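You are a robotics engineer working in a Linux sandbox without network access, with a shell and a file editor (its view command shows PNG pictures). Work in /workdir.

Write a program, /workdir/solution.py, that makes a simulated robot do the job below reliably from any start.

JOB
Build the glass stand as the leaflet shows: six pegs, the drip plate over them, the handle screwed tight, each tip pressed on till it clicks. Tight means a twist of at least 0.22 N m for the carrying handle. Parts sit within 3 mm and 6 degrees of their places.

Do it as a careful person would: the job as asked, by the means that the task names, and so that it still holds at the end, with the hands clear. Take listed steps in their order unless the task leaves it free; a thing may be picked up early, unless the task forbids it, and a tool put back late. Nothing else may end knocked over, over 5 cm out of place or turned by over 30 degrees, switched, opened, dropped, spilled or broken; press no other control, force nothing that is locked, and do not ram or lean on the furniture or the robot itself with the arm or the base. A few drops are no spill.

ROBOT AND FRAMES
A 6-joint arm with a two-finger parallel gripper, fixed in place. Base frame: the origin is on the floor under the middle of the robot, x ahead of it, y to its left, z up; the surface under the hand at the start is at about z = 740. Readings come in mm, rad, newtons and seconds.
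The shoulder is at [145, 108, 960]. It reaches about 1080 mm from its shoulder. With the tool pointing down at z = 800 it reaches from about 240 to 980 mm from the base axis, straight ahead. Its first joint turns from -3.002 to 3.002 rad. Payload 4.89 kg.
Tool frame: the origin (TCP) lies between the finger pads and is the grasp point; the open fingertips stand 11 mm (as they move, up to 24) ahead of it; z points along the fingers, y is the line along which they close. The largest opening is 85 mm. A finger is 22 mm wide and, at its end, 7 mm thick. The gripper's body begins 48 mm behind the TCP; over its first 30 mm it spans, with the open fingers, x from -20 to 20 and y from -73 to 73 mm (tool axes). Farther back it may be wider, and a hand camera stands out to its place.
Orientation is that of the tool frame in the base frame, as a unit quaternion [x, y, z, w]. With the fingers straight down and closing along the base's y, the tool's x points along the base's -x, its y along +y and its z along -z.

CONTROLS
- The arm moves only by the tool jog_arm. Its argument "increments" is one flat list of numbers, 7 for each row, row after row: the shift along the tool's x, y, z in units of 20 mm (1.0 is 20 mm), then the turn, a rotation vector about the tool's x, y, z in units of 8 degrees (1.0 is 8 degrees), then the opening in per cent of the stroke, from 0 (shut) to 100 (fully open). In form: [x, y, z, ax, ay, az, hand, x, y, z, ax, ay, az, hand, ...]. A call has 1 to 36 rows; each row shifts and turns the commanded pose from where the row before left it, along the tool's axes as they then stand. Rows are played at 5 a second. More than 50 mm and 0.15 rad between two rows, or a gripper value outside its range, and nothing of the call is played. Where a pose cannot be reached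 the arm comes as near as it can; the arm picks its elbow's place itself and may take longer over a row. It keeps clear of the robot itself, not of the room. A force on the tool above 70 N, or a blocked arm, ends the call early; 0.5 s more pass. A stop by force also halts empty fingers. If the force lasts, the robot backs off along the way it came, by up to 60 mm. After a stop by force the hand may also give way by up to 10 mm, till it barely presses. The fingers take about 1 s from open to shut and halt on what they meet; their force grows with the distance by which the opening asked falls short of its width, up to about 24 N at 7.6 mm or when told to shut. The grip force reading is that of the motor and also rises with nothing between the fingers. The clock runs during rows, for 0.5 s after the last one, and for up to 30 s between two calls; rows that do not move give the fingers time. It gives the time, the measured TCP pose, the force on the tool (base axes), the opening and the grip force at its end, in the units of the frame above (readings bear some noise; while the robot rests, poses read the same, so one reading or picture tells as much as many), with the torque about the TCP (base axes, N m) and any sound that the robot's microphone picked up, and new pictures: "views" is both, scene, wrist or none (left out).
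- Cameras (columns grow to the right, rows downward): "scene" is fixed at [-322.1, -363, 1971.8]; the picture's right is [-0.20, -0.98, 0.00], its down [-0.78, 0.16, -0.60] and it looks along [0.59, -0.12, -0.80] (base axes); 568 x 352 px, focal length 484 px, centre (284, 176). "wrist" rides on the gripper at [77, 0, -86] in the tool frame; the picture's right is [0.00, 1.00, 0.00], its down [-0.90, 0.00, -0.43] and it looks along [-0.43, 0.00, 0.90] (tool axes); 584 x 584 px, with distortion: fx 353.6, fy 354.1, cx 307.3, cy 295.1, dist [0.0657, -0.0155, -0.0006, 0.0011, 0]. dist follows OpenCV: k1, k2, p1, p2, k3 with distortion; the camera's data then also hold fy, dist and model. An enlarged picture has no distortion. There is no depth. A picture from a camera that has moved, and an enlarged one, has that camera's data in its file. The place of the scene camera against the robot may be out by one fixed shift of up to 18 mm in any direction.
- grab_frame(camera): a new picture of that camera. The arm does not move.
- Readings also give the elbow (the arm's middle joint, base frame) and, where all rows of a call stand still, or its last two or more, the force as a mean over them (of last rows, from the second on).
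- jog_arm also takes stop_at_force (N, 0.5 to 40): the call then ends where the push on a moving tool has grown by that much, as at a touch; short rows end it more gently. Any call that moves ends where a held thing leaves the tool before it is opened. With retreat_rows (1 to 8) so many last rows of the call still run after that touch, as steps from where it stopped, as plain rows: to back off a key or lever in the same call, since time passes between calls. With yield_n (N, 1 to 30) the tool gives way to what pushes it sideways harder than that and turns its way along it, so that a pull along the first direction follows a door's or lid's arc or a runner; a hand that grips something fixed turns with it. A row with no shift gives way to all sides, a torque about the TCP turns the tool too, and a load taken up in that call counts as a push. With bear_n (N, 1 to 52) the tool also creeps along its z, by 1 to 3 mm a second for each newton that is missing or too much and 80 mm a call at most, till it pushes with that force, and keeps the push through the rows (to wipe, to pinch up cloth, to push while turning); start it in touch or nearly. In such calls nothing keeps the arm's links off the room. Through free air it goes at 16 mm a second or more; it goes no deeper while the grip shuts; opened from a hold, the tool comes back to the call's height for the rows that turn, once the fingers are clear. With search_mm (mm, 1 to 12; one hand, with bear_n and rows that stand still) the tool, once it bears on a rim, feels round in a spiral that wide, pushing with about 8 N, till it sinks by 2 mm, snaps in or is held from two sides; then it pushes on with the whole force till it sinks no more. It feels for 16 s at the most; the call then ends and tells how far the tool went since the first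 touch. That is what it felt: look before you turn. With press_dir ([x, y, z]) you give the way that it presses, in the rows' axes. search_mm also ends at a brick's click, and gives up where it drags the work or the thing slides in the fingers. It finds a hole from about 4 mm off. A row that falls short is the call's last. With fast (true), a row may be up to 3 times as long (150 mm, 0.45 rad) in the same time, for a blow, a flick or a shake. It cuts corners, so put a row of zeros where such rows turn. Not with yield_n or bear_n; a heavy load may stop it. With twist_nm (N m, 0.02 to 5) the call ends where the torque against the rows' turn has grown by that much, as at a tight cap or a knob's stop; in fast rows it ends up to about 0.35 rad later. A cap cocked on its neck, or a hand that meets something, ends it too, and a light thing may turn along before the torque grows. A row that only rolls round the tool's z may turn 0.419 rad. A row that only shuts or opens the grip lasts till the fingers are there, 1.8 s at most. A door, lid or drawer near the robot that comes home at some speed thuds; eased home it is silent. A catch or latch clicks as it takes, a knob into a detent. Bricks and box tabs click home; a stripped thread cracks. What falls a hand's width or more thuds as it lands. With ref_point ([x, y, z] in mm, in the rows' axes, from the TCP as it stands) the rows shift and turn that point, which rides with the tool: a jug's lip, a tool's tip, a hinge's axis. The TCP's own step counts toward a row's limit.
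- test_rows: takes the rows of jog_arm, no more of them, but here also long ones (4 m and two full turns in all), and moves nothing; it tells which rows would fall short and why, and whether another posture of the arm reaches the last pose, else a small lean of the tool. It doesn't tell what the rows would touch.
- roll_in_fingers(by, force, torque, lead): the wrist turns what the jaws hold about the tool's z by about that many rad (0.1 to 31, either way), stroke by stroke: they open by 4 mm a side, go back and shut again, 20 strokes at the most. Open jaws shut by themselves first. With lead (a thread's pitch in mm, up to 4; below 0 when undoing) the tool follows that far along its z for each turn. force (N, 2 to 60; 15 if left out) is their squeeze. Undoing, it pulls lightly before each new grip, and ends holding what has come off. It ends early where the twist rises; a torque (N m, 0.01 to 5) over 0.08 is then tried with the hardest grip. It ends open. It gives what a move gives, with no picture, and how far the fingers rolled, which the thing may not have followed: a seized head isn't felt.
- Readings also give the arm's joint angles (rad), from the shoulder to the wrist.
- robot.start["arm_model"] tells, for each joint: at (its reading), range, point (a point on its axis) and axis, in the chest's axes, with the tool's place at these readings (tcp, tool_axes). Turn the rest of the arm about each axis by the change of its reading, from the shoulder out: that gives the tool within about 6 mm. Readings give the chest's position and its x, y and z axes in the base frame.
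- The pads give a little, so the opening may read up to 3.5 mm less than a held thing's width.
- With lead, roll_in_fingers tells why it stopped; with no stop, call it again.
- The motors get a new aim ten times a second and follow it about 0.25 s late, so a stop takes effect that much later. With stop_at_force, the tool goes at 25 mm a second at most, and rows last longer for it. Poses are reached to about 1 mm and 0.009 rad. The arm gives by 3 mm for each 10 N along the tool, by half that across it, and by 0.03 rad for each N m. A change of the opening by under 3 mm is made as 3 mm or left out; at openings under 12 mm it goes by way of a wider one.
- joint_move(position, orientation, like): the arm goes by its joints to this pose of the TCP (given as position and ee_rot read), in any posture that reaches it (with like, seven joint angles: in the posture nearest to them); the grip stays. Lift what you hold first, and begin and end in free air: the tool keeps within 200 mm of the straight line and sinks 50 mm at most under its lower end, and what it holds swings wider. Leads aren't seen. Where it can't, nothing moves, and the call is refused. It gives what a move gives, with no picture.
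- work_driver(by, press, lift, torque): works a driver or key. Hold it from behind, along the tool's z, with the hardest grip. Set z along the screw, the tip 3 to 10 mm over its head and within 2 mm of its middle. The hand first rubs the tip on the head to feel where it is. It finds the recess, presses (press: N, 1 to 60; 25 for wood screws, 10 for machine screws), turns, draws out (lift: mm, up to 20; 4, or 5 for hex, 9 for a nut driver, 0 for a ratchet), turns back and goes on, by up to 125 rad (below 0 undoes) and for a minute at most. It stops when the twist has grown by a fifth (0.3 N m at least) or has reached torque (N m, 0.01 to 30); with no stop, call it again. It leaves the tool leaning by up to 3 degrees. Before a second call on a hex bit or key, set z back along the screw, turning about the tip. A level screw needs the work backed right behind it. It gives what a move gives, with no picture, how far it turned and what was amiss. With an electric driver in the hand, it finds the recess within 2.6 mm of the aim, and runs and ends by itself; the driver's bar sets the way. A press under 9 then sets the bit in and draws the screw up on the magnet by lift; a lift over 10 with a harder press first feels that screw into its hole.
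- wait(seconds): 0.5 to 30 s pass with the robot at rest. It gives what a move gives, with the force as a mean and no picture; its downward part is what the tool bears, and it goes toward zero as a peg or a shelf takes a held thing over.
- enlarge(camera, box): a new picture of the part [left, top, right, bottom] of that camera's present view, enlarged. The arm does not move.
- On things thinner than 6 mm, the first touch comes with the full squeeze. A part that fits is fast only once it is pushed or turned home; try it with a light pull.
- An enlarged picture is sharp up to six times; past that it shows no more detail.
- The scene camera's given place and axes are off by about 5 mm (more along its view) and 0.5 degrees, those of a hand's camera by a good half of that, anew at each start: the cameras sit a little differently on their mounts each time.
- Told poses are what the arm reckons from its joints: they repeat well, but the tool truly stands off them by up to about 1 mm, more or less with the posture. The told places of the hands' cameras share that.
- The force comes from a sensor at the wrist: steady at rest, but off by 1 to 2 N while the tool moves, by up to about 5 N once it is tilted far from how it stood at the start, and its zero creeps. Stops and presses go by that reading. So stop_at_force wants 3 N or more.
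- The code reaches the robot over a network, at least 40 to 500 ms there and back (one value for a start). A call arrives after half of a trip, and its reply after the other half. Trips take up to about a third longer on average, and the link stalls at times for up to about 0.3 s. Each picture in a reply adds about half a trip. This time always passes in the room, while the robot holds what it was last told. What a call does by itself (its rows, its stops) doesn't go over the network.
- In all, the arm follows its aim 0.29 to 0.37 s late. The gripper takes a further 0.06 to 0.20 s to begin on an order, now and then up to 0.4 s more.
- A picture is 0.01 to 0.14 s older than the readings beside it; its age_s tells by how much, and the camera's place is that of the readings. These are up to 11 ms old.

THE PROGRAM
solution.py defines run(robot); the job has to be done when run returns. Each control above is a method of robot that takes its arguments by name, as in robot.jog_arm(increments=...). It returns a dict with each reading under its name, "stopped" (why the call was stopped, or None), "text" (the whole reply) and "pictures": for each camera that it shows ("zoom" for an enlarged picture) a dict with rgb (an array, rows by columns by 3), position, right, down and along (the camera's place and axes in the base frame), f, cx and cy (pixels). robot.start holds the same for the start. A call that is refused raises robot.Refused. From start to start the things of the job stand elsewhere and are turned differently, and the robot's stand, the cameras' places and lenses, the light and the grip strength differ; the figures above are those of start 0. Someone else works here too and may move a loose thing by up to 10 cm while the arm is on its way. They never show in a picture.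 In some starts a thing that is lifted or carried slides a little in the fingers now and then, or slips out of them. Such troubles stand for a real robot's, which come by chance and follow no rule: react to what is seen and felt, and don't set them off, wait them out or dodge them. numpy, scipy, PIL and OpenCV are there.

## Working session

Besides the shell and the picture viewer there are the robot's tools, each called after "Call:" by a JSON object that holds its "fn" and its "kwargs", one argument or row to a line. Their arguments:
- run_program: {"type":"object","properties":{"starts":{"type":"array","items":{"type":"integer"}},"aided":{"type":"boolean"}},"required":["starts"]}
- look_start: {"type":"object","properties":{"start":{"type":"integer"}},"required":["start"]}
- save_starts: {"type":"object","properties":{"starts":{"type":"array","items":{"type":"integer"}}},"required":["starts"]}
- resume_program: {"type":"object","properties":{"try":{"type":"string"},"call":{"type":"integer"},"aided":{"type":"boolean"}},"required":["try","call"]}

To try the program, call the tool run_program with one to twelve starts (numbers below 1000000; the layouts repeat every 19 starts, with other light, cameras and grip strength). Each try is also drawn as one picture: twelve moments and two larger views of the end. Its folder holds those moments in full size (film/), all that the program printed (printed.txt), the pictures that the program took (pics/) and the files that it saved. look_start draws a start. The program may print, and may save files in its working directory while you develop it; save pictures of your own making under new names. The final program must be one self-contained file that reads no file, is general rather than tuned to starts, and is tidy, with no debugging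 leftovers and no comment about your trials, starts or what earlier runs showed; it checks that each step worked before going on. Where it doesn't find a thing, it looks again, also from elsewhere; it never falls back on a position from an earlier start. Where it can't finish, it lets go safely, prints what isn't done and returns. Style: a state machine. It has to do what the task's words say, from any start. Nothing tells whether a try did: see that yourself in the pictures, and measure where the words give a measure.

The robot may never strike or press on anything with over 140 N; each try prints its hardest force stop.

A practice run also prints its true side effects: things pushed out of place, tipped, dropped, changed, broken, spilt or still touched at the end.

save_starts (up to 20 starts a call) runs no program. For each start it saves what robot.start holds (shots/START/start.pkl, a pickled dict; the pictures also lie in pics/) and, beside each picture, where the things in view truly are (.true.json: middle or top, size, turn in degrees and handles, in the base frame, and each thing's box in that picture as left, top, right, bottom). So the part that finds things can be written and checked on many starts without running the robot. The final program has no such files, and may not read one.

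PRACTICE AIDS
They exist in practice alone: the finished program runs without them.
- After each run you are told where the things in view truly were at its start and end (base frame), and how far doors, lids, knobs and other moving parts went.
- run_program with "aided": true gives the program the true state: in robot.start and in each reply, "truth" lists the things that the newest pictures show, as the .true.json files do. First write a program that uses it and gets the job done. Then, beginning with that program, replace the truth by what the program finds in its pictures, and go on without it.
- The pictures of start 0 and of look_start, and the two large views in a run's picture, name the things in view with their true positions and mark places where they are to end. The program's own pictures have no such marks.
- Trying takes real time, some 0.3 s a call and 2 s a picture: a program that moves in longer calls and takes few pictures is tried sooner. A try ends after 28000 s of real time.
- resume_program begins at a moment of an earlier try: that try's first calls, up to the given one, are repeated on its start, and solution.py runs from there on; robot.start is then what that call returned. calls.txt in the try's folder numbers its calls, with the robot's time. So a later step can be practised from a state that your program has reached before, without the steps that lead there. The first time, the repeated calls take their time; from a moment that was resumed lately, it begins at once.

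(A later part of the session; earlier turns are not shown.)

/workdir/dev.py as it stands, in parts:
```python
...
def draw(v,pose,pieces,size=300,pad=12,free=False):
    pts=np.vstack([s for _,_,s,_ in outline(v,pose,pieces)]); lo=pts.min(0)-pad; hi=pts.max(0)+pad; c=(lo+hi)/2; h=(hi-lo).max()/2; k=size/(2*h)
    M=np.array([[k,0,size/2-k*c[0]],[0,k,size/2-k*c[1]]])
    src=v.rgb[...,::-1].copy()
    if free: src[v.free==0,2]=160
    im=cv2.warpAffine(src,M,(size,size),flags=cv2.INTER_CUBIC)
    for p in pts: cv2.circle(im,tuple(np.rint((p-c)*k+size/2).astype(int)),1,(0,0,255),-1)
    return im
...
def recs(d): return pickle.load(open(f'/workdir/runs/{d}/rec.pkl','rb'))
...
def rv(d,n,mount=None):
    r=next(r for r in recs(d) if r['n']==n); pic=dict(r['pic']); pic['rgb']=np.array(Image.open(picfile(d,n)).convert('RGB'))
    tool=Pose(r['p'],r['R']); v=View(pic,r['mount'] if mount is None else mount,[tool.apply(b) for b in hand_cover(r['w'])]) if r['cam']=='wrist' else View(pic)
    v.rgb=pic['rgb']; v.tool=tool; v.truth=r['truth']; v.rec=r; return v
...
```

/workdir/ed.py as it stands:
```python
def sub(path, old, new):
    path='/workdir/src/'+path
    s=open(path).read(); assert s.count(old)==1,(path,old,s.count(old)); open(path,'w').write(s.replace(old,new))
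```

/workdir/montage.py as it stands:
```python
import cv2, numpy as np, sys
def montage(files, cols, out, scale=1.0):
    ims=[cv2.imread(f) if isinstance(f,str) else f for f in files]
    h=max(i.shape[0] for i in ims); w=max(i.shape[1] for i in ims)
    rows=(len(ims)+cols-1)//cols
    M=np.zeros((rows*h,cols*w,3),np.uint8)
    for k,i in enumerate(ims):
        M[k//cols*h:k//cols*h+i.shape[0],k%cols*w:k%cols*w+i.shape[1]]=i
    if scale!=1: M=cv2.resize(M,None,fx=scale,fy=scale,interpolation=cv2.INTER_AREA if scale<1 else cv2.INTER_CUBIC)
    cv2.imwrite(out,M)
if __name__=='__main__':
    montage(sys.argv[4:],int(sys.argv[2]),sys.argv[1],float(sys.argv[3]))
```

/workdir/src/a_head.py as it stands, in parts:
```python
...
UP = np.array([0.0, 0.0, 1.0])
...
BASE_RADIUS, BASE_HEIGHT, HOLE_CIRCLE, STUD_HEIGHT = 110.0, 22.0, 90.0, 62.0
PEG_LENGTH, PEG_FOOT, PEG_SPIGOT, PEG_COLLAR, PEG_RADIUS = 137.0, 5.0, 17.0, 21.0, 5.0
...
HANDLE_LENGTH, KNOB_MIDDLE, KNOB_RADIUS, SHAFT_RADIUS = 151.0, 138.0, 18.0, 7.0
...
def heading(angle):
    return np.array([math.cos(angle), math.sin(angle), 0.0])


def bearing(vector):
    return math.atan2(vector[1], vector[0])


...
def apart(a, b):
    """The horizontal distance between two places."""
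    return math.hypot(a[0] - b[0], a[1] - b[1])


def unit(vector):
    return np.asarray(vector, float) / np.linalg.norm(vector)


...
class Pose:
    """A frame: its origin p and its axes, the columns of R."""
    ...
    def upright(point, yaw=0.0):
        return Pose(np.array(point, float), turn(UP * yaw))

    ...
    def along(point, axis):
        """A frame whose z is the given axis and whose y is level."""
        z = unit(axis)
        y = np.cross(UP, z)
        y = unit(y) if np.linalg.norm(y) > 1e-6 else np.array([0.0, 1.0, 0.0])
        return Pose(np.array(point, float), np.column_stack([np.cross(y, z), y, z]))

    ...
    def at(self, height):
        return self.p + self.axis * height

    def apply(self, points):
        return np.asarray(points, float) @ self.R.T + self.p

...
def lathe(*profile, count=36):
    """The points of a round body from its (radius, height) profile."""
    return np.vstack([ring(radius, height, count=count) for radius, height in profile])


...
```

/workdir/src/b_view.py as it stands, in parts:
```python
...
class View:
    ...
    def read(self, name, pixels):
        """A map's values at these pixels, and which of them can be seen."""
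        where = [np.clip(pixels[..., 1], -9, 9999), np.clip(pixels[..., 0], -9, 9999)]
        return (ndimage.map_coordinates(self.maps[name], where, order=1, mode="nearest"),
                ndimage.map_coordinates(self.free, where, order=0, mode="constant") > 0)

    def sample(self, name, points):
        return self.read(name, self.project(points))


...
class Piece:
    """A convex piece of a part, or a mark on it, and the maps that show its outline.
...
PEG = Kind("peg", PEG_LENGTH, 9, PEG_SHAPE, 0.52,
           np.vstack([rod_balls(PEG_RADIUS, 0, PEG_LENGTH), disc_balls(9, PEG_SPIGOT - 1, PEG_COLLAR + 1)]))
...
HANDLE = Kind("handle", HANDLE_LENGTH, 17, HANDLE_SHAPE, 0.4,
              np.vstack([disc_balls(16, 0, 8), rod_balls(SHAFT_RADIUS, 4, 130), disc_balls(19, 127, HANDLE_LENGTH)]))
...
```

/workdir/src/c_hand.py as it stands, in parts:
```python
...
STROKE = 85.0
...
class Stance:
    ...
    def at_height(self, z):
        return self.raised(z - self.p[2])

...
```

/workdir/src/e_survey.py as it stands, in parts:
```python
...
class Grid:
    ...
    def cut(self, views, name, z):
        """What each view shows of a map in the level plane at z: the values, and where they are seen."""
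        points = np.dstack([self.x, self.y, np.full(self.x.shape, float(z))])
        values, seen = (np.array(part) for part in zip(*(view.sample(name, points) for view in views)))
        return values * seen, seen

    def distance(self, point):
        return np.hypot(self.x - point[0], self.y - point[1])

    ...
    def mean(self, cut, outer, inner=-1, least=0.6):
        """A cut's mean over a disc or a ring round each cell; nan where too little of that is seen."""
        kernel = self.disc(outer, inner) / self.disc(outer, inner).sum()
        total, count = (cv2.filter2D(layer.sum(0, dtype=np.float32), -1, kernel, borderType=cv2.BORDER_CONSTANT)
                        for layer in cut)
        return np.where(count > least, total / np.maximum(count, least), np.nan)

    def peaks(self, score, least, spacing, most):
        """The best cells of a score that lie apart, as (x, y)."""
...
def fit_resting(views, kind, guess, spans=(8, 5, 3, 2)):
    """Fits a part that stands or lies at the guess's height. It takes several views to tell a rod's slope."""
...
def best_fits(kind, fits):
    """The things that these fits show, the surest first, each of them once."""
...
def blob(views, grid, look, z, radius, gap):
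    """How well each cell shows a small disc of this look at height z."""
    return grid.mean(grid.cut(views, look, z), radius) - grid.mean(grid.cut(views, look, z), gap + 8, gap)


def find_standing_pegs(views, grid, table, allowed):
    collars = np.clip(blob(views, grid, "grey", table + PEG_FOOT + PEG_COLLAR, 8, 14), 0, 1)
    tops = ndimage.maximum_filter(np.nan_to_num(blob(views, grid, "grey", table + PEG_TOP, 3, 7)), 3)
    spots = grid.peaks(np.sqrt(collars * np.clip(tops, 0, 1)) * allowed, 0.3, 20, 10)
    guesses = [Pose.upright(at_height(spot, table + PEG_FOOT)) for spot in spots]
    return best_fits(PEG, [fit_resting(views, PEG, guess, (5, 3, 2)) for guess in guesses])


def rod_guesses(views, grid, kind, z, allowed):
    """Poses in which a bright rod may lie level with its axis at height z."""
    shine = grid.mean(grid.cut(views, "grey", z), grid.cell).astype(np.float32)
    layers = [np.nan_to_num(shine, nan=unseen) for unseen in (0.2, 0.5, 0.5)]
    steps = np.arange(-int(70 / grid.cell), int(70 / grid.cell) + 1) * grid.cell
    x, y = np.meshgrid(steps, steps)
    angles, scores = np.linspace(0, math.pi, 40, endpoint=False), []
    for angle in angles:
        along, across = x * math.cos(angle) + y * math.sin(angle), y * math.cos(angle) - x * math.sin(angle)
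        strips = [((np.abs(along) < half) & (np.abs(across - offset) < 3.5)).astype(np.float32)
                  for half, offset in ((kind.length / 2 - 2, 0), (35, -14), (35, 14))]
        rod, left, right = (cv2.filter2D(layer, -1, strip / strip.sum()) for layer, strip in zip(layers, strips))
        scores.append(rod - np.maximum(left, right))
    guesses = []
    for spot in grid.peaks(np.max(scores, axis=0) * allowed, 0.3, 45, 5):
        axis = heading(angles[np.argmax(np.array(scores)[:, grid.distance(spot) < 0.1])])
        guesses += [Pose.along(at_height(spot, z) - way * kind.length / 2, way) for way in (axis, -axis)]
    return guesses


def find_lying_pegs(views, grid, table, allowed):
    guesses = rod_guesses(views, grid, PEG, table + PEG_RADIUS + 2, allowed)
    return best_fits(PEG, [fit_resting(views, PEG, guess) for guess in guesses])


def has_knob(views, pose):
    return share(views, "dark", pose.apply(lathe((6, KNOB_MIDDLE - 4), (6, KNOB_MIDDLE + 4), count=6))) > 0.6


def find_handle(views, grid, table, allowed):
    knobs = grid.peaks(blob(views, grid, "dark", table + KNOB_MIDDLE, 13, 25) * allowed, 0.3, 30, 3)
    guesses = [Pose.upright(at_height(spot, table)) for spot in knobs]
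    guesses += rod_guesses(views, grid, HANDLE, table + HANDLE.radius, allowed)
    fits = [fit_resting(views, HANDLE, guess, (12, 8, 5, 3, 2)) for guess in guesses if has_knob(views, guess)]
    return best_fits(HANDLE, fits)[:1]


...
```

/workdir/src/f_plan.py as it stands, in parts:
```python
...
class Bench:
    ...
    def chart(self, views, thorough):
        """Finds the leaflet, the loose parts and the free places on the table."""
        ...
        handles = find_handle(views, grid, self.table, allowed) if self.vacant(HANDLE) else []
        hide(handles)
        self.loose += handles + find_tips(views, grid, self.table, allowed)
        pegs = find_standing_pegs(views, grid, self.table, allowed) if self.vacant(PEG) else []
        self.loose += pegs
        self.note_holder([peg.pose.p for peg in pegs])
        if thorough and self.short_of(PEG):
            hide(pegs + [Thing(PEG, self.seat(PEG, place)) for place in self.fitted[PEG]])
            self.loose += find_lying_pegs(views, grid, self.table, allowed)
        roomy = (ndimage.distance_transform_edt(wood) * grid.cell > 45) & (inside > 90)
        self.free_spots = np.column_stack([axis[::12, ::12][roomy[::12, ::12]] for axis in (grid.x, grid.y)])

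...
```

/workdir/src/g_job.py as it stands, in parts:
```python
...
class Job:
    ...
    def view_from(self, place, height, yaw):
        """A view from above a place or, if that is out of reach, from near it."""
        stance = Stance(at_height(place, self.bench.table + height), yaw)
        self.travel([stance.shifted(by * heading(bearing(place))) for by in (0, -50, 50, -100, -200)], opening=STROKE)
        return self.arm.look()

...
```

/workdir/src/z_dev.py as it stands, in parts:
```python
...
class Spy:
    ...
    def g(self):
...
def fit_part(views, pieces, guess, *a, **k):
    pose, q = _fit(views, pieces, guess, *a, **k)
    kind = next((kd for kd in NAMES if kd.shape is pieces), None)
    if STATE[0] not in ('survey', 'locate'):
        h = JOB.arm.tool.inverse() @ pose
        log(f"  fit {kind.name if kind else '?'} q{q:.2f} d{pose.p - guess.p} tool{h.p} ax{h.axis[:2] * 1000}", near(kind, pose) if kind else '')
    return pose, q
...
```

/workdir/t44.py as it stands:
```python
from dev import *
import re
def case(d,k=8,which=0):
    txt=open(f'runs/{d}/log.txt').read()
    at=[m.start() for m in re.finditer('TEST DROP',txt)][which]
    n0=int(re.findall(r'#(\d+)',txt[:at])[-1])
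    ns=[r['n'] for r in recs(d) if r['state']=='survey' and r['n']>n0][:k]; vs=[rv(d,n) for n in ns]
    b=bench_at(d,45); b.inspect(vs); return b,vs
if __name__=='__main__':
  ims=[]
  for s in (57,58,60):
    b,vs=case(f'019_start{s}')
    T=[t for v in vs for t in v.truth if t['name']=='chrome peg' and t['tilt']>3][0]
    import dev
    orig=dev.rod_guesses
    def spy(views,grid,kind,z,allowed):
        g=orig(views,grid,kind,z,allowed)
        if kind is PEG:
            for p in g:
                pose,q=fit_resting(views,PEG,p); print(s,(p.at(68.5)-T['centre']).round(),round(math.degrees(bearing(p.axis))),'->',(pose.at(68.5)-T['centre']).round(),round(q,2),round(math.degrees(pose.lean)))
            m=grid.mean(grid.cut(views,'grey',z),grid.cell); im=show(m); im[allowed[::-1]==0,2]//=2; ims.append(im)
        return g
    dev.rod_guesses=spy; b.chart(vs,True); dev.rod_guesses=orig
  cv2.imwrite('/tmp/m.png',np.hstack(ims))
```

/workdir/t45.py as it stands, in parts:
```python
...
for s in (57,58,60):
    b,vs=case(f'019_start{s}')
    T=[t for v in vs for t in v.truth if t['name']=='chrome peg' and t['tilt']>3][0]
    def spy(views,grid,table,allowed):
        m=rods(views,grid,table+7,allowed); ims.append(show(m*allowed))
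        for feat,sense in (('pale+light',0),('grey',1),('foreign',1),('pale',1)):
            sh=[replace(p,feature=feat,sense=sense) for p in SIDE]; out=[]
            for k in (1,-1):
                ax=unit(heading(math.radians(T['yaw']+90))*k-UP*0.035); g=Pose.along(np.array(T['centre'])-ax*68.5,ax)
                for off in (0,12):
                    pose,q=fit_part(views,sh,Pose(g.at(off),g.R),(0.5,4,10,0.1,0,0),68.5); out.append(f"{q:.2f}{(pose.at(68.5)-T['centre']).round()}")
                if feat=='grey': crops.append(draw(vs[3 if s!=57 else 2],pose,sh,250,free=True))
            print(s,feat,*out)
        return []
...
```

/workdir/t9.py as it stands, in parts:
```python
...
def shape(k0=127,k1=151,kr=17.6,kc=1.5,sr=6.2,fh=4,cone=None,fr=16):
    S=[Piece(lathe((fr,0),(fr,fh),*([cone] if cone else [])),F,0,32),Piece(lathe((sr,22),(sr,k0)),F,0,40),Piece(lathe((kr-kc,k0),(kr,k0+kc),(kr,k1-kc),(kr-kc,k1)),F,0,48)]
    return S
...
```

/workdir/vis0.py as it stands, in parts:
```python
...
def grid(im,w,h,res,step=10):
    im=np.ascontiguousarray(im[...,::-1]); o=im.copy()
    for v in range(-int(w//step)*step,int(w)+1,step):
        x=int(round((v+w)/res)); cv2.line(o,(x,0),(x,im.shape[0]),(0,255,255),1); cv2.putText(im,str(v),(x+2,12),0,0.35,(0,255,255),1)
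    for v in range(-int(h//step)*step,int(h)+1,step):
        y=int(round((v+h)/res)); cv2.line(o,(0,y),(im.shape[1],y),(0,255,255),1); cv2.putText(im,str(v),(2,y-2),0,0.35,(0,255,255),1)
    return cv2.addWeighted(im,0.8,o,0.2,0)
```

View /tmp/m.png

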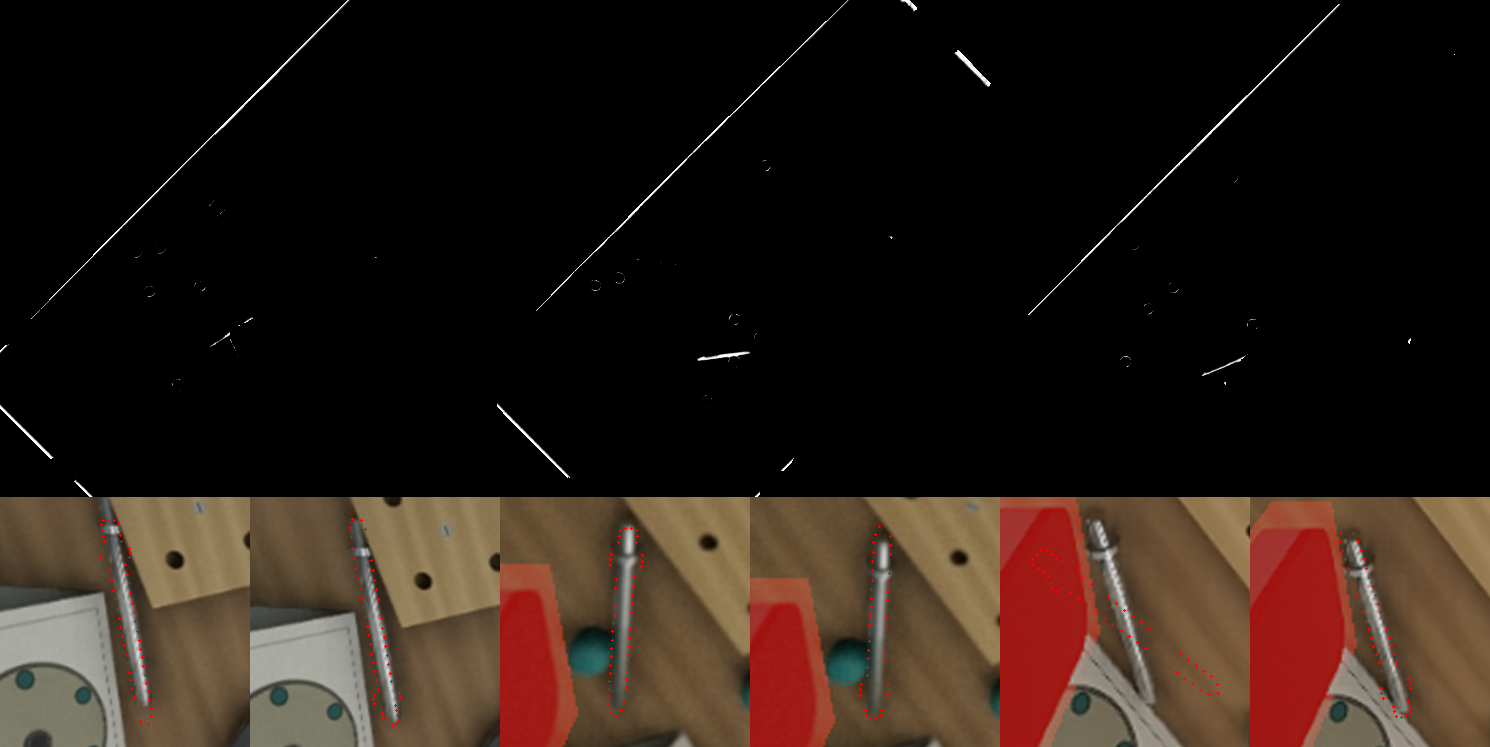

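```bash
cd /workdir && cat > t46.py <<'E'
from dev import *
SIDE=[Piece(lathe((4.9,0),(4.9,PEG_SPIGOT)),"pale",1,24),Piece(lathe((8.9,PEG_SPIGOT),(8.9,PEG_COLLAR)),"pale",1,30),Piece(lathe((4.9,PEG_COLLAR),(4.9,PEG_LENGTH-8),(2.8,PEG_LENGTH)),"pale",1,30)]
crops=[]
for s in (57,58,60):
    d=f'019_start{s}'
    for r in recs(d):
        if r['state']!='fetch': continue
        T=[t for t in r['truth'] if t['name']=='chrome peg' and t['tilt']>3 and apart(t['centre'],r['p'])<130]
        if not T: continue
        T=T[0]; v=rv(d,r['n'])
        for feat,sense in (('pale+light',0),('pale',1),('foreign',1)):
            sh=[replace(p,feature=feat,sense=sense) for p in SIDE]; out=[]; best=[]
            for k in (1,-1):
                ax=unit(heading(math.radians(T['yaw']+90))*k-UP*0.035); g=Pose.along(np.array(T['centre'])-ax*68.5,ax)
                fits=[fit_part([v],sh,Pose(g.at(off),g.R),(0,4,6,0.1,0,0),68.5,(14,8,5,3,2)) for off in (-16,-8,0,8,16)]
                out.append(np.array([q for _,q in fits])); best+=fits
            pose,q=max(best,key=lambda f:f[1]); print(s,r['n'],feat,*out,(pose.at(68.5)-T['centre']).round(1))
            if feat=='pale': crops.append(draw(v,pose,sh,380))
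cv2.imwrite('/tmp/m.png',np.hstack(crops[:4]))
E
python3 t46.py
```

```text
58 197 pale+light [0.58 0.57 0.61 0.57 0.57] [0.36 0.46 0.51 0.55 0.59] [ 0.4 -2.6 -0. ]
58 197 pale [0.45 0.44 0.53 0.38 0.38] [0.23 0.39 0.39 0.39 0.41] [ 0.3 -0.3 -0. ]
58 197 foreign [0.24 0.42 0.37 0.3  0.3 ] [0.23 0.34 0.36 0.34 0.34] [-5.3 -0.8  0.2]
58 230 pale+light [0. 0. 0. 0. 0.] [0.48 0.   0.   0.   0.  ] [14.9  0.3  0.5]
58 230 pale [0. 0. 0. 0. 0.] [0.2 0.  0.  0.  0. ] [16.6 -0.6  0.6]
58 230 foreign [0. 0. 0. 0. 0.] [0.2 0.  0.  0.  0. ] [16.2 -0.9  0.6]
58 295 pale+light [0.48 0.43 0.51 0.39 0.47] [0.53 0.52 0.55 0.52 0.63] [-17.6   4.8  -0.6]
58 295 pale [0.26 0.46 0.46 0.37 0.34] [0.25 0.5  0.52 0.55 0.42] [-0.5  0.5 -0. ]
58 295 foreign [0.18 0.47 0.47 0.47 0.35] [0.52 0.5  0.5  0.58 0.37] [-0.3  0.8 -0. ]
58 385 pale+light [0.44 0.6  0.53 0.48 0.37] [0.38 0.48 0.6  0.48 0.56] [-1.1 -0.7 -0. ]
58 385 pale [0.23 0.54 0.54 0.55 0.29] [0.5  0.52 0.5  0.48 0.26] [ 0.4 -1.8 -0. ]
58 385 foreign [0.18 0.53 0.5  0.5  0.36] [0.34 0.47 0.42 0.45 0.39] [ 0.4 -1.1 -0. ]
60 197 pale+light [0.15 0.13 0.21 0.16 0.16] [0.   0.   0.   0.07 0.12] [ 1.3  0.4 -0. ]
60 197 pale [0. 0. 0. 0. 0.] [0. 0. 0. 0. 0.] [ -7.9 -13.4   0.5]
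60 197 foreign [0. 0. 0. 0. 0.] [0. 0. 0. 0. 0.] [ -8.  -13.8   0.6]
60 257 pale+light [0.14 0.15 0.08 0.25 0.17] [0.   0.   0.21 0.2  0.12] [ 4.6 13.1 -0.5]
60 257 pale [0. 0. 0. 0. 0.] [0. 0. 0. 0. 0.] [ -7.9 -13.7   0.6]
60 257 foreign [0. 0. 0. 0. 0.] [0. 0. 0. 0. 0.] [ -8.  -13.8   0.6]
```

View /tmp/m.png

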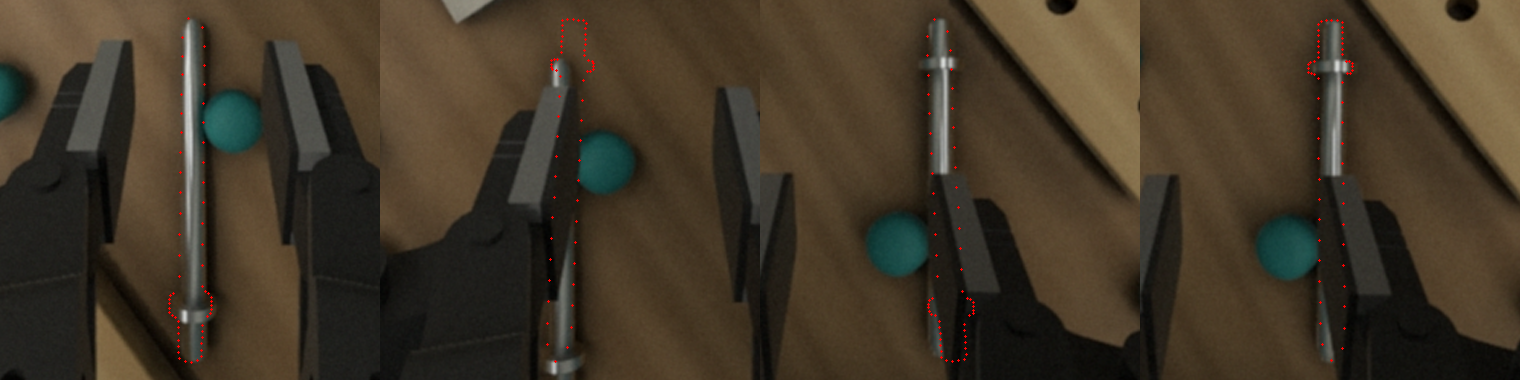

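```bash
cd /workdir && python3 - <<'E'
from ed import sub
s=open('src/e_survey.py').read()
a=s.index('def find_standing_pegs'); b=s.index('def has_knob')
s=s[:a]+'''def find_standing_pegs(views, grid, table, allowed):
    """The pegs that stand in their holder, on top of it or on the table."""
    guesses = []
    for foot in (table + PEG_FOOT, table + BASE_HEIGHT):
        collars = np.clip(blob(views, grid, "grey", foot + PEG_COLLAR, 8, 14), 0, 1)
        tops = ndimage.maximum_filter(np.nan_to_num(blob(views, grid, "grey", foot + PEG_LENGTH, 3, 7)), 3)
        spots = grid.peaks(np.sqrt(collars * np.clip(tops, 0, 1)) * allowed, 0.3, 20, 10)
        guesses += [Pose.upright(at_height(spot, foot)) for spot in spots]
    return best_fits(PEG, [fit_resting(views, PEG, guess, (5, 3, 2)) for guess in guesses])


def rod_guesses(grid, shine, length, z, allowed):
    """Poses in which a rod may lie level with its axis at height z, from a map of what shines at that height."""
    layers = [np.nan_to_num(shine, nan=unseen).astype(np.float32) for unseen in (0.2, 0.5, 0.5)]
    steps = np.arange(-int(70 / grid.cell), int(70 / grid.cell) + 1) * grid.cell
    x, y = np.meshgrid(steps, steps)
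    angles, scores = np.linspace(0, math.pi, 40, endpoint=False), []
    for angle in angles:
        along, across = x * math.cos(angle) + y * math.sin(angle), y * math.cos(angle) - x * math.sin(angle)
        strips = [((np.abs(along) < half) & (np.abs(across - offset) < 3.5)).astype(np.float32)
                  for half, offset in ((length / 2 - 2, 0), (35, -14), (35, 14))]
        rod, left, right = (cv2.filter2D(layer, -1, strip / strip.sum()) for layer, strip in zip(layers, strips))
        scores.append(rod - np.maximum(left, right))
    guesses = []
    for spot in grid.peaks(np.max(scores, axis=0) * allowed, 0.25, 45, 6):
        axis = heading(angles[np.argmax(np.array(scores)[:, grid.distance(spot) < 0.1])])
        guesses.append(Pose.along(at_height(spot, z) - axis * length / 2, axis))
    return guesses


def fit_lying_peg(views, guess):
    """Fits a lying peg in the view that best shows its collar, by which its foot is told from its top."""
    heights, fits = np.arange(-40.0, PEG_LENGTH + 40), []
    for view in views:
        rod, _ = fit_part([view], PEG.shape[1:2], guess, (0, 4, 0, 0.06, 0, 0), PEG_LENGTH / 2)
        left, middle, right = (np.multiply(*view.sample("grey", rod.apply([(0, y, z) for z in heights])))
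                               for y in (-6.8, 0, 6.8))
        ears = np.minimum(left, right)
        score = (ears - np.maximum(np.roll(ears, 6), np.roll(ears, -6))) * ndimage.uniform_filter1d(middle, 25)
        collar = heights[score.argmax()]
        axis = at_height(rod.axis, 0) * np.sign(PEG_LENGTH / 2 - collar + 0.1) - 0.035 * UP
        fits.append((Pose.along(rod.at(collar) - axis * (PEG_SPIGOT + PEG_COLLAR) / 2, axis), score.max()))
    return max(fits, key=lambda fit: fit[1])


def find_lying_pegs(views, grid, table, allowed):
    z = table + PEG_RADIUS + 3
    values, seen = grid.cut(views, "grey", z)
    shine = np.where(seen, ndimage.maximum_filter(values, (1, 3, 3)), 1).min(0)
    guesses = rod_guesses(grid, np.where(seen.sum(0) > 1, shine, np.nan), PEG_LENGTH, z, allowed)
    return best_fits(PEG, [fit_lying_peg(views, guess) for guess in guesses])


'''+s[b:]
open('src/e_survey.py','w').write(s)
sub('e_survey.py','''    guesses += rod_guesses(views, grid, HANDLE, table + HANDLE.radius, allowed)
''','''    z = table + HANDLE.radius
    for rod in rod_guesses(grid, grid.mean(grid.cut(views, "grey", z), grid.cell), HANDLE_LENGTH, z, allowed):
        guesses += [rod, Pose.along(rod.at(HANDLE_LENGTH), -rod.axis)]
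''')
sub('f_plan.py','''find_lying_pegs(views, grid, self.table, allowed)''','''find_lying_pegs(views, grid, self.table, allowed & (inside > 15))''')
sub('g_job.py','''for by in (0, -50, 50, -100, -200)], opening=STROKE)''','''for by in (0, -50, 50, -110, 110, 180)],
                    opening=STROKE)''')
E
cat > t47.py <<'E'
from t44 import *
import dev
orig=dev.fit_lying_peg
for s in (57,58,59,60):
    d=f'019_start{s}'; b,vs=case(d,8 if s!=59 else 4)
    T=[t for v in vs for t in v.truth if t['name']=='chrome peg' and (t['tilt']>3 or t['centre'][2]>820)][0]
    def spy(views,g):
        p,q=orig(views,g); print(s,'guess',(g.at(68.5)-T['centre']).round(),'->',(p.at(68.5)-T['centre']).round(1),'dir',round(math.degrees(bearing(p.axis))),T['yaw'],'q %.2f'%q); return p,q
    dev.fit_lying_peg=spy; b.chart(vs,True); L=[t for t in b.loose if t.kind is PEG]; print(s,[(t.middle-T['centre']).round() for t in L])
    for r in recs(d):
        if r['state']=='fetch' and L and s!=59 and apart(T['centre'],r['p'])<130 and r['n']>150:
            print('hover',r['n'],end=' '); spy([rv(d,r['n'])],L[0].pose)
E
python3 t47.py
```

```text
57 guess [-40. -30.   1.] -> [-82.5 -47.6  -0.8] dir -152 -60.0 q 0.10
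57 guess [50. 68.  1.] -> [54.1 58.  -0.8] dir -89 -60.0 q 0.02
57 guess [-67. 133.   1.] -> [-17.8 163.3  -0.8] dir -148 -60.0 q 1.00
57 guess [3. 0. 1.] -> [ 6.4  2.1 -0.8] dir 34 -60.0 q 0.03
57 guess [-260.  220.    1.] -> [-278.8  244.8   -0.8] dir 128 -60.0 q 0.09
57 guess [-210.  265.    1.] -> [-240.3  298.6   -0.8] dir -46 -60.0 q 0.18
57 [array([-18., 163.,  -1.])]
58 guess [-2. -4.  1.] -> [29.3  1.3 -1. ] dir -168 -83.0 q 0.44
58 guess [-47.  -9.   1.] -> [-11.   -7.8  -1. ] dir -172 -83.0 q 0.87
58 guess [50.  4.  1.] -> [-5.3 -3.8 -1. ] dir 9 -83.0 q 0.62
58 guess [-287.  236.    1.] -> [-282.6  229.6   -1. ] dir -42 -83.0 q 0.01
58 guess [158. 679.   1.] -> [166.  671.3  -1. ] dir 136 -83.0 q 0.14
58 guess [-92. -16.   1.] -> [-102.9  -19.4   -1. ] dir -170 -83.0 q 0.58
58 [array([-11.,  -8.,  -1.]), array([-103.,  -19.,   -1.])]
hover 197 58 guess [-11.  -8.  -1.] -> [46.9  4.   1.1] dir -172 -83.0 q 0.00
hover 230 58 guess [-11.  -8.  -1.] -> [47.4  0.4  1.1] dir -172 -83.0 q 0.00
hover 295 58 guess [-11.  -8.  -1.] -> [-0.5 -3.4 -4. ] dir 6 -83.0 q 0.70
hover 385 58 guess [-11.  -8.  -1.] -> [ 0.6 -3.6 -4. ] dir 7 -83.0 q 0.68
59 [array([ 0., -0., -0.]), array([ 21.,   4., -17.])]
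60 guess [-18. -10.   0.] -> [ 5.5 -0.7 -1.5] dir 22 -30.0 q 0.23
60 guess [-60. -28.   0.] -> [-84.9 -38.4  -1.5] dir -157 -30.0 q 0.34
60 guess [-75. 217.   0.] -> [-122.9  182.5   -1.5] dir 36 -30.0 q 0.00
60 guess [25. 10.  0.] -> [-10.8  -8.5  -1.5] dir 27 -30.0 q 0.11
60 guess [ 30. 432.   0.] -> [ 29.9 454.2  -1.5] dir 90 -30.0 q 0.45
60 guess [ 65. 147.   0.] -> [ 70.8 140.1  -1.5] dir -82 -30.0 q 0.67
60 [array([ 71., 140.,  -1.])]
hover 197 60 guess [ 71. 140.  -1.] -> [ 62.1 198.4   0.6] dir -82 -30.0 q 0.00
hover 257 60 guess [ 71. 140.  -1.] -> [ 62.1 198.4   0.6] dir -82 -30.0 q 0.00
```

```bash
cd /workdir && cat build.sh && wc -l src/*.py && cat src/a_head.py src/b_view.py
```

```text
#!/bin/bash
cd /workdir
if [ "$1" = final ]; then cat src/[a-y]_*.py > solution.py; else cat src/[a-z]_*.py > solution.py; fi
python3 -m py_compile solution.py && wc -l solution.py
  132 src/a_head.py
  267 src/b_view.py
  203 src/c_hand.py
  225 src/e_survey.py
  298 src/f_plan.py
  478 src/g_job.py
   84 src/z_dev.py
 1687 total
"""Builds the glass stand: six pegs, the drip plate, the handle, six tips.

Lengths are in mm, angles in rad, and places in the robot's base frame.
"""
import copy
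import itertools
import math
from dataclasses import dataclass, replace
from enum import Enum

import cv2
import numpy as np
from scipy import ndimage
from scipy.optimize import least_squares
from scipy.spatial.distance import cdist
from scipy.spatial.transform import Rotation

UP = np.array([0.0, 0.0, 1.0])
SIXTH = math.pi / 3
NOMINAL_TABLE = 740.0

# The kit.
BASE_RADIUS, BASE_HEIGHT, HOLE_CIRCLE, STUD_HEIGHT = 110.0, 22.0, 90.0, 62.0
PEG_LENGTH, PEG_FOOT, PEG_SPIGOT, PEG_COLLAR, PEG_RADIUS = 137.0, 5.0, 17.0, 21.0, 5.0
PEG_TOP, HOLDER_PITCH = PEG_FOOT + PEG_LENGTH, 50.0
PLATE_RADIUS, PLATE_FLOOR, PLATE_HEIGHT, PLATE_SEAT, HUB_RADIUS = 108.0, 4.0, 24.0, 26.0, 18.0
HANDLE_LENGTH, KNOB_MIDDLE, KNOB_RADIUS, SHAFT_RADIUS = 151.0, 138.0, 18.0, 7.0
HANDLE_SEAT, THREAD_LENGTH = PLATE_SEAT + PLATE_HEIGHT, 5.0
TIP_RADIUS, TIP_HEIGHT, TIP_SEAT = 12.5, 21.0, 127.5
LEAFLET_WIDTH, LEAFLET_DEPTH, LEAFLET_HEIGHT = 420.0, 193.0, 265.0


class Trouble(Exception):
    """A step did not go as it should."""


# ---------------------------------------------------------------- geometry

def heading(angle):
    return np.array([math.cos(angle), math.sin(angle), 0.0])


def bearing(vector):
    return math.atan2(vector[1], vector[0])


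def wrap(angle, period=2 * math.pi):
    return (angle + period / 2) % period - period / 2


def at_height(point, z):
    return np.array([point[0], point[1], z], float)


def apart(a, b):
    """The horizontal distance between two places."""
    return math.hypot(a[0] - b[0], a[1] - b[1])


def unit(vector):
    return np.asarray(vector, float) / np.linalg.norm(vector)


def turn(vector):
    return Rotation.from_rotvec(np.array(vector, float)).as_matrix()


def turn_of(matrix):
    return Rotation.from_matrix(matrix).as_rotvec()


@dataclass
class Pose:
    """A frame: its origin p and its axes, the columns of R."""
    p: np.ndarray
    R: np.ndarray

    @staticmethod
    def upright(point, yaw=0.0):
        return Pose(np.array(point, float), turn(UP * yaw))

    @staticmethod
    def along(point, axis):
        """A frame whose z is the given axis and whose y is level."""
        z = unit(axis)
        y = np.cross(UP, z)
        y = unit(y) if np.linalg.norm(y) > 1e-6 else np.array([0.0, 1.0, 0.0])
        return Pose(np.array(point, float), np.column_stack([np.cross(y, z), y, z]))

    @property
    def axis(self):
        return self.R[:, 2]

    @property
    def yaw(self):
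        return bearing(self.R[:, 0])

    @property
    def lean(self):
        return math.acos(np.clip(self.R[2, 2], -1, 1))

    def at(self, height):
        return self.p + self.axis * height

    def apply(self, points):
        return np.asarray(points, float) @ self.R.T + self.p

    def inverse(self):
        return Pose(-self.p @ self.R, self.R.T)

    def __matmul__(self, other):
        return Pose(self.apply(other.p), self.R @ other.R)

    def nudged(self, change, pivot=(0, 0, 0)):
        """Shifted by change[:3] and turned about a pivot by change[3:], in its own axes."""
        spin = turn(change[3:])
        return self @ Pose(change[:3] + pivot - spin @ pivot, spin)


def ring(radius, height, centre=(0, 0), count=36):
    angles = np.linspace(0, 2 * math.pi, count, endpoint=False)
    return np.column_stack([centre[0] + radius * np.cos(angles),
                            centre[1] + radius * np.sin(angles), np.full(count, float(height))])


def lathe(*profile, count=36):
    """The points of a round body from its (radius, height) profile."""
    return np.vstack([ring(radius, height, count=count) for radius, height in profile])


HOLES = ring(HOLE_CIRCLE, 0, count=6)
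CORNERS = np.array(list(itertools.product((-1.0, 1.0), repeat=3)))


# ---------------------------------------------------------------- pictures

class View:
    """A picture with its camera, and maps of what its pixels look like."""

    def __init__(self, picture, mount=None, hidden=()):
        axes = np.array([picture["right"], picture["down"], picture["along"]], float).T
        u, _, vt = np.linalg.svd(axes)
        self.told = Pose(np.array(picture["position"], float), u @ vt)
        self.remount(np.zeros(6) if mount is None else mount)
        self.focal = np.array([picture["f"], picture.get("fy", picture["f"])], float)
        self.centre = np.array([picture["cx"], picture["cy"]], float) - 0.5
        self.dist = np.array(picture.get("dist", np.zeros(5)), float)

        rgb = cv2.GaussianBlur(np.asarray(picture["rgb"], np.float32), (0, 0), 0.7) + 6
        red, green, blue = np.moveaxis(rgb, 2, 0)
        self.free = np.ones(red.shape, np.uint8)
        for body in hidden:
            self.hide(body)
        warm, cool, light = np.log(red / blue), np.log(green / red), rgb.mean(2)
        wood = (warm > 0.4) & (cool > -0.55) & (light > 45) & (self.free > 0)
        if wood.sum() < 2000:
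            wood = (warm >= np.percentile(warm, 99))
        light = light / np.median(light[wood])
        pale = np.median(warm[wood]) - warm
        cool = cool - np.median(cool[wood])
        foreign = np.clip((pale - 0.22) / 0.25, 0, 1)
        teal = np.clip((cool - 0.62) / 0.3, 0, 1)
        self.maps = {
            "light": light,
            "pale": pale * np.minimum(light, 1),
            "green": (green - red) / np.median(red[wood] - green[wood] + 8),
            "foreign": foreign,
            "teal": teal,
            "dark": foreign * (1 - teal) * np.clip((1.0 - light) / 0.2, 0, 1),
            "white": foreign * np.clip((light - 1.15) / 0.2, 0, 1),
            "grey": foreign * (1 - teal),
        }

    def copy(self):
        """The same view with a mask of its own."""
        twin = copy.copy(self)
        twin.free = self.free.copy()
        return twin

    def remount(self, mount):
        self.mount = mount
        self.camera = self.told.nudged(mount)

    def hide(self, body):
        """Marks the pixels that a convex body covers as unusable."""
        local = self.camera.inverse().apply(body)
        local[:, 2] = np.maximum(local[:, 2], 5)
        pixels = local[:, :2] / local[:, 2:] * self.focal + self.centre
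        cv2.fillConvexPoly(self.free, cv2.convexHull(np.rint(pixels).astype(np.int32)), 0)

    def hide_part(self, kind, pose):
        for piece in kind.shape:
            if piece.solid:
                self.hide(pose.apply((piece.points[:, None] + 2 * CORNERS).reshape(-1, 3)))

    def project(self, points):
        local = (np.asarray(points, float) - self.camera.p) @ self.camera.R
        depth = np.maximum(local[..., 2], 1e-3)
        x, y = local[..., 0] / depth, local[..., 1] / depth
        k1, k2, p1, p2, k3 = self.dist
        r2 = np.minimum(x * x + y * y, 2.0)
        gain = 1 + r2 * (k1 + r2 * (k2 + r2 * k3))
        return np.stack([x * gain + 2 * p1 * x * y + p2 * (r2 + 2 * x * x),
                         y * gain + p1 * (r2 + 2 * y * y) + 2 * p2 * x * y], -1) * self.focal + self.centre

    def read(self, name, pixels):
        """A map's values at these pixels, and which of them can be seen."""
        where = [np.clip(pixels[..., 1], -9, 9999), np.clip(pixels[..., 0], -9, 9999)]
        return (ndimage.map_coordinates(self.maps[name], where, order=1, mode="nearest"),
                ndimage.map_coordinates(self.free, where, order=0, mode="constant") > 0)

    def sample(self, name, points):
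        return self.read(name, self.project(points))


def share(views, name, points, otherwise=math.nan):
    """The mean of a map over those of the points that are seen, unless few of them are."""
    values, seen = (np.concatenate(part) for part in zip(*(view.sample(name, points) for view in views)))
    return float(values[seen].mean()) if seen.sum() >= 0.3 * len(points) else otherwise


@dataclass
class Piece:
    """A convex piece of a part, or a mark on it, and the maps that show its outline.

    sense says whether they fall (+1), rise (-1) or merely change (0) on the way out.
    """
    points: np.ndarray
    feature: str
    sense: int
    count: int = 32
    solid: bool = True


def mark(points, feature, sense, count):
    return Piece(points, feature, sense, count, solid=False)


def outline(view, pose, pieces):
    """For each piece, points on its visible outline: in the part's frame, in the picture, and their normals."""
    hulls = []
    for piece in pieces:
        pixels = view.project(pose.apply(piece.points)).astype(np.float32)
        order = cv2.convexHull(pixels, returnPoints=False).ravel()
        if len(order) >= 3:
            hulls.append((piece, pixels[order], piece.points[order]))
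    for piece, pixels, points in hulls:
        sides = np.roll(pixels, -1, 0) - pixels
        lengths = np.linalg.norm(sides, axis=1) + 1e-9
        ends = np.cumsum(lengths)
        stops = (np.arange(piece.count) + 0.5) * ends[-1] / piece.count
        side = np.searchsorted(ends, stops)
        part = (1 - (ends[side] - stops) / lengths[side])[:, None]
        local = points[side] * (1 - part) + np.roll(points, -1, 0)[side] * part
        normals = sides[side, ::-1] * [1, -1] / lengths[side, None]
        spots = view.project(pose.apply(local))
        bare = np.ones(piece.count, bool)
        for other, cover, _ in hulls:
            if other is not piece and other.solid and piece.solid:
                bare &= [cv2.pointPolygonTest(cover, tuple(spot), True) < -1.5 for spot in spots]
        yield piece, local[bare], spots[bare], normals[bare]


def find_edges(view, piece, spots, normals, span):
    """Along each normal: the offset of the best edge within span pixels, its strength, and whether it is seen."""
    offsets = np.arange(-span - 1.5, span + 1.51, 0.5)
    pixels = spots[:, None] + offsets[None, :, None] * normals[:, None]
    slope = 0
    for name in piece.feature.split("+"):
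        values, seen = view.read(name, pixels)
        fall = (values[:, :-4] - values[:, 4:]) / 2
        slope = slope + (fall * piece.sense if piece.sense else np.abs(fall))
    offsets = offsets[2:-2]
    best = 1 + np.argmax((slope * np.exp(-0.5 * (offsets / (1.2 * span)) ** 2))[:, 1:-1], axis=1)
    before, peak, after = (slope[np.arange(len(best)), best + k] for k in (-1, 0, 1))
    shift = 0.25 * (before - after) / np.minimum(before - 2 * peak + after, -1e-6)
    return offsets[best] + np.clip(shift, -0.5, 0.5), peak, seen.all(axis=1)


def fit_part(views, pieces, guess, doubt, pivot=0.0, spans=(8, 5, 3, 2), mount_doubt=(0,) * 6):
    """Lays a part's outline on the edges in the views.

    doubt says how far the guess may be off along and about each of its own axes; it turns about the
    point at height pivot. With mount_doubt the camera's seat on the hand is fitted too and left in the views.
    Returns the pose and the share of the outline in view that lies on edges.
    """
    doubt = np.array([*doubt, *mount_doubt], float)
    loose = doubt > 0

    def posed(x):
        change = np.zeros(12)
        change[loose] = x * doubt[loose]
        if loose[6:].any():
            for view in views:
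                view.remount(change[6:])
        return guess.nudged(change[:6], UP * pivot)

    def misses(x, edges):
        pose = posed(x)
        return np.concatenate([((view.project(pose.apply(local)) - marks) * normals).sum(1)
                               for view, local, marks, normals, _ in edges])

    x = np.zeros(loose.sum())
    for span in spans:
        edges = []
        for view in views:
            found = []
            for piece, local, spots, normals in outline(view, posed(x), pieces):
                offset, strength, seen = find_edges(view, piece, spots, normals, span)
                found.append([a[seen] for a in (local, spots + offset[:, None] * normals, normals, strength)])
            if found:
                edges.append((view, *(np.concatenate(column) for column in zip(*found))))
        if sum(len(edge[1]) for edge in edges) < 12:
            return guess, 0.0
        weight = np.clip(np.concatenate([edge[4] for edge in edges]) / 0.06, 0, 1)
        scale = max(0.6, span / 4)

        def cost(x):
            miss = misses(x, edges) / scale
            return np.concatenate([weight * miss / (1 + miss ** 2) ** 0.4, x])

        x = least_squares(cost, x, max_nfev=15).x
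    return posed(x), float(np.mean((np.abs(misses(x, edges)) < 1.2) & (weight > 0.4)))


BASE_SHAPE = [Piece(lathe((BASE_RADIUS - 0.3, 0), (BASE_RADIUS - 0.3, BASE_HEIGHT - 1), count=120), "pale", 1, 100),
              mark(ring(16.1, PLATE_SEAT), "light", 1, 40)] + [
    mark(ring(5.6, BASE_HEIGHT - 2, hole), "light", -1, 16) for hole in HOLES]
PLATE_SHAPE = [Piece(lathe((PLATE_RADIUS - 1, 0), (PLATE_RADIUS, 8), count=120), "pale+light", 1, 60),
               mark(ring(4.3, PLATE_HEIGHT), "light", -1, 20)] + [
    mark(ring(5.9, PLATE_FLOOR, hole), "light", -1, 20) for hole in HOLES]
PEG_SHAPE = [Piece(lathe((8.9, PEG_SPIGOT), (8.9, PEG_COLLAR)), "pale+light", 0, 36),
             Piece(lathe((4.9, PEG_COLLAR), (4.9, PEG_LENGTH - 8), (2.8, PEG_LENGTH)), "pale+light", 0, 36),
             mark(ring(2.9, PEG_LENGTH), "pale+light", 1, 24)]
HANDLE_SHAPE = [Piece(lathe((16, 1.5), (16, 4), (SHAFT_RADIUS, 14)), "pale+light", 0, 32),
                Piece(lathe((5.8, 20), (5.8, 128)), "pale+light", 0, 40),
                Piece(lathe((15.5, 128), (KNOB_RADIUS, 130.5), (KNOB_RADIUS, 148.5), (15.5, HANDLE_LENGTH)),
                      "pale+light", 0, 48)]
TIP_SHAPE = [Piece(lathe((10.5, 0), (12.45, 2), (12.45, 13.4), (11.85, 16.5), (10, 19.1), (7.4, 21), (4.3, 21.5)),
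                   "green+light", 0, 48)]


def rod_balls(radius, low, high):
    """Balls (x, y, z, radius) that fill an upright rod."""
    heights = np.linspace(low + radius, high - radius, max(1, round((high - low) / radius / 1.5)))
    return np.array([(0, 0, z, radius) for z in heights], float)


def disc_balls(radius, low, high):
    """Balls that fill a level disc."""
    size = (high - low) / 2
    pitch = max(1.3 * size, 9)
    circles = np.linspace(0, radius - size, 1 + math.ceil((radius - size) / pitch))
    middles = np.vstack([ring(r, low + size, count=1 + int(2 * math.pi * r / pitch)) for r in circles])
    return np.column_stack([middles, np.full(len(middles), size)])


def moved(balls, pose):
    return np.column_stack([pose.apply(balls[:, :3]), balls[:, 3]])


@dataclass(eq=False)
class Kind:
    """A kind of part. Its frame has z along its axis and the origin at its foot."""
    name: str
    length: float
    radius: float
    shape: list
    least_fit: float
    balls: np.ndarray


BASE = Kind("base", BASE_HEIGHT, BASE_RADIUS, BASE_SHAPE, 0.5,
            np.vstack([disc_balls(BASE_RADIUS, 0, BASE_HEIGHT), rod_balls(4, BASE_HEIGHT, STUD_HEIGHT)]))
PEG = Kind("peg", PEG_LENGTH, 9, PEG_SHAPE, 0.52,
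           np.vstack([rod_balls(PEG_RADIUS, 0, PEG_LENGTH), disc_balls(9, PEG_SPIGOT - 1, PEG_COLLAR + 1)]))
PLATE = Kind("drip plate", PLATE_HEIGHT, PLATE_RADIUS, PLATE_SHAPE, 0.5,
             np.vstack([disc_balls(PLATE_RADIUS, 0, 8), disc_balls(HUB_RADIUS, 8, PLATE_HEIGHT)]))
HANDLE = Kind("handle", HANDLE_LENGTH, 17, HANDLE_SHAPE, 0.4,
              np.vstack([disc_balls(16, 0, 8), rod_balls(SHAFT_RADIUS, 4, 130), disc_balls(19, 127, HANDLE_LENGTH)]))
TIP = Kind("tip", TIP_HEIGHT, TIP_RADIUS, TIP_SHAPE, 0.5, disc_balls(TIP_RADIUS, 0, TIP_HEIGHT))


@dataclass(eq=False)
class Thing:
    kind: Kind
    pose: Pose

    @property
    def balls(self):
        return moved(self.kind.balls, self.pose)

    @property
    def middle(self):
        return self.pose.at(self.kind.length / 2)

    @property
    def upright(self):
        return self.pose.lean < 0.5
```

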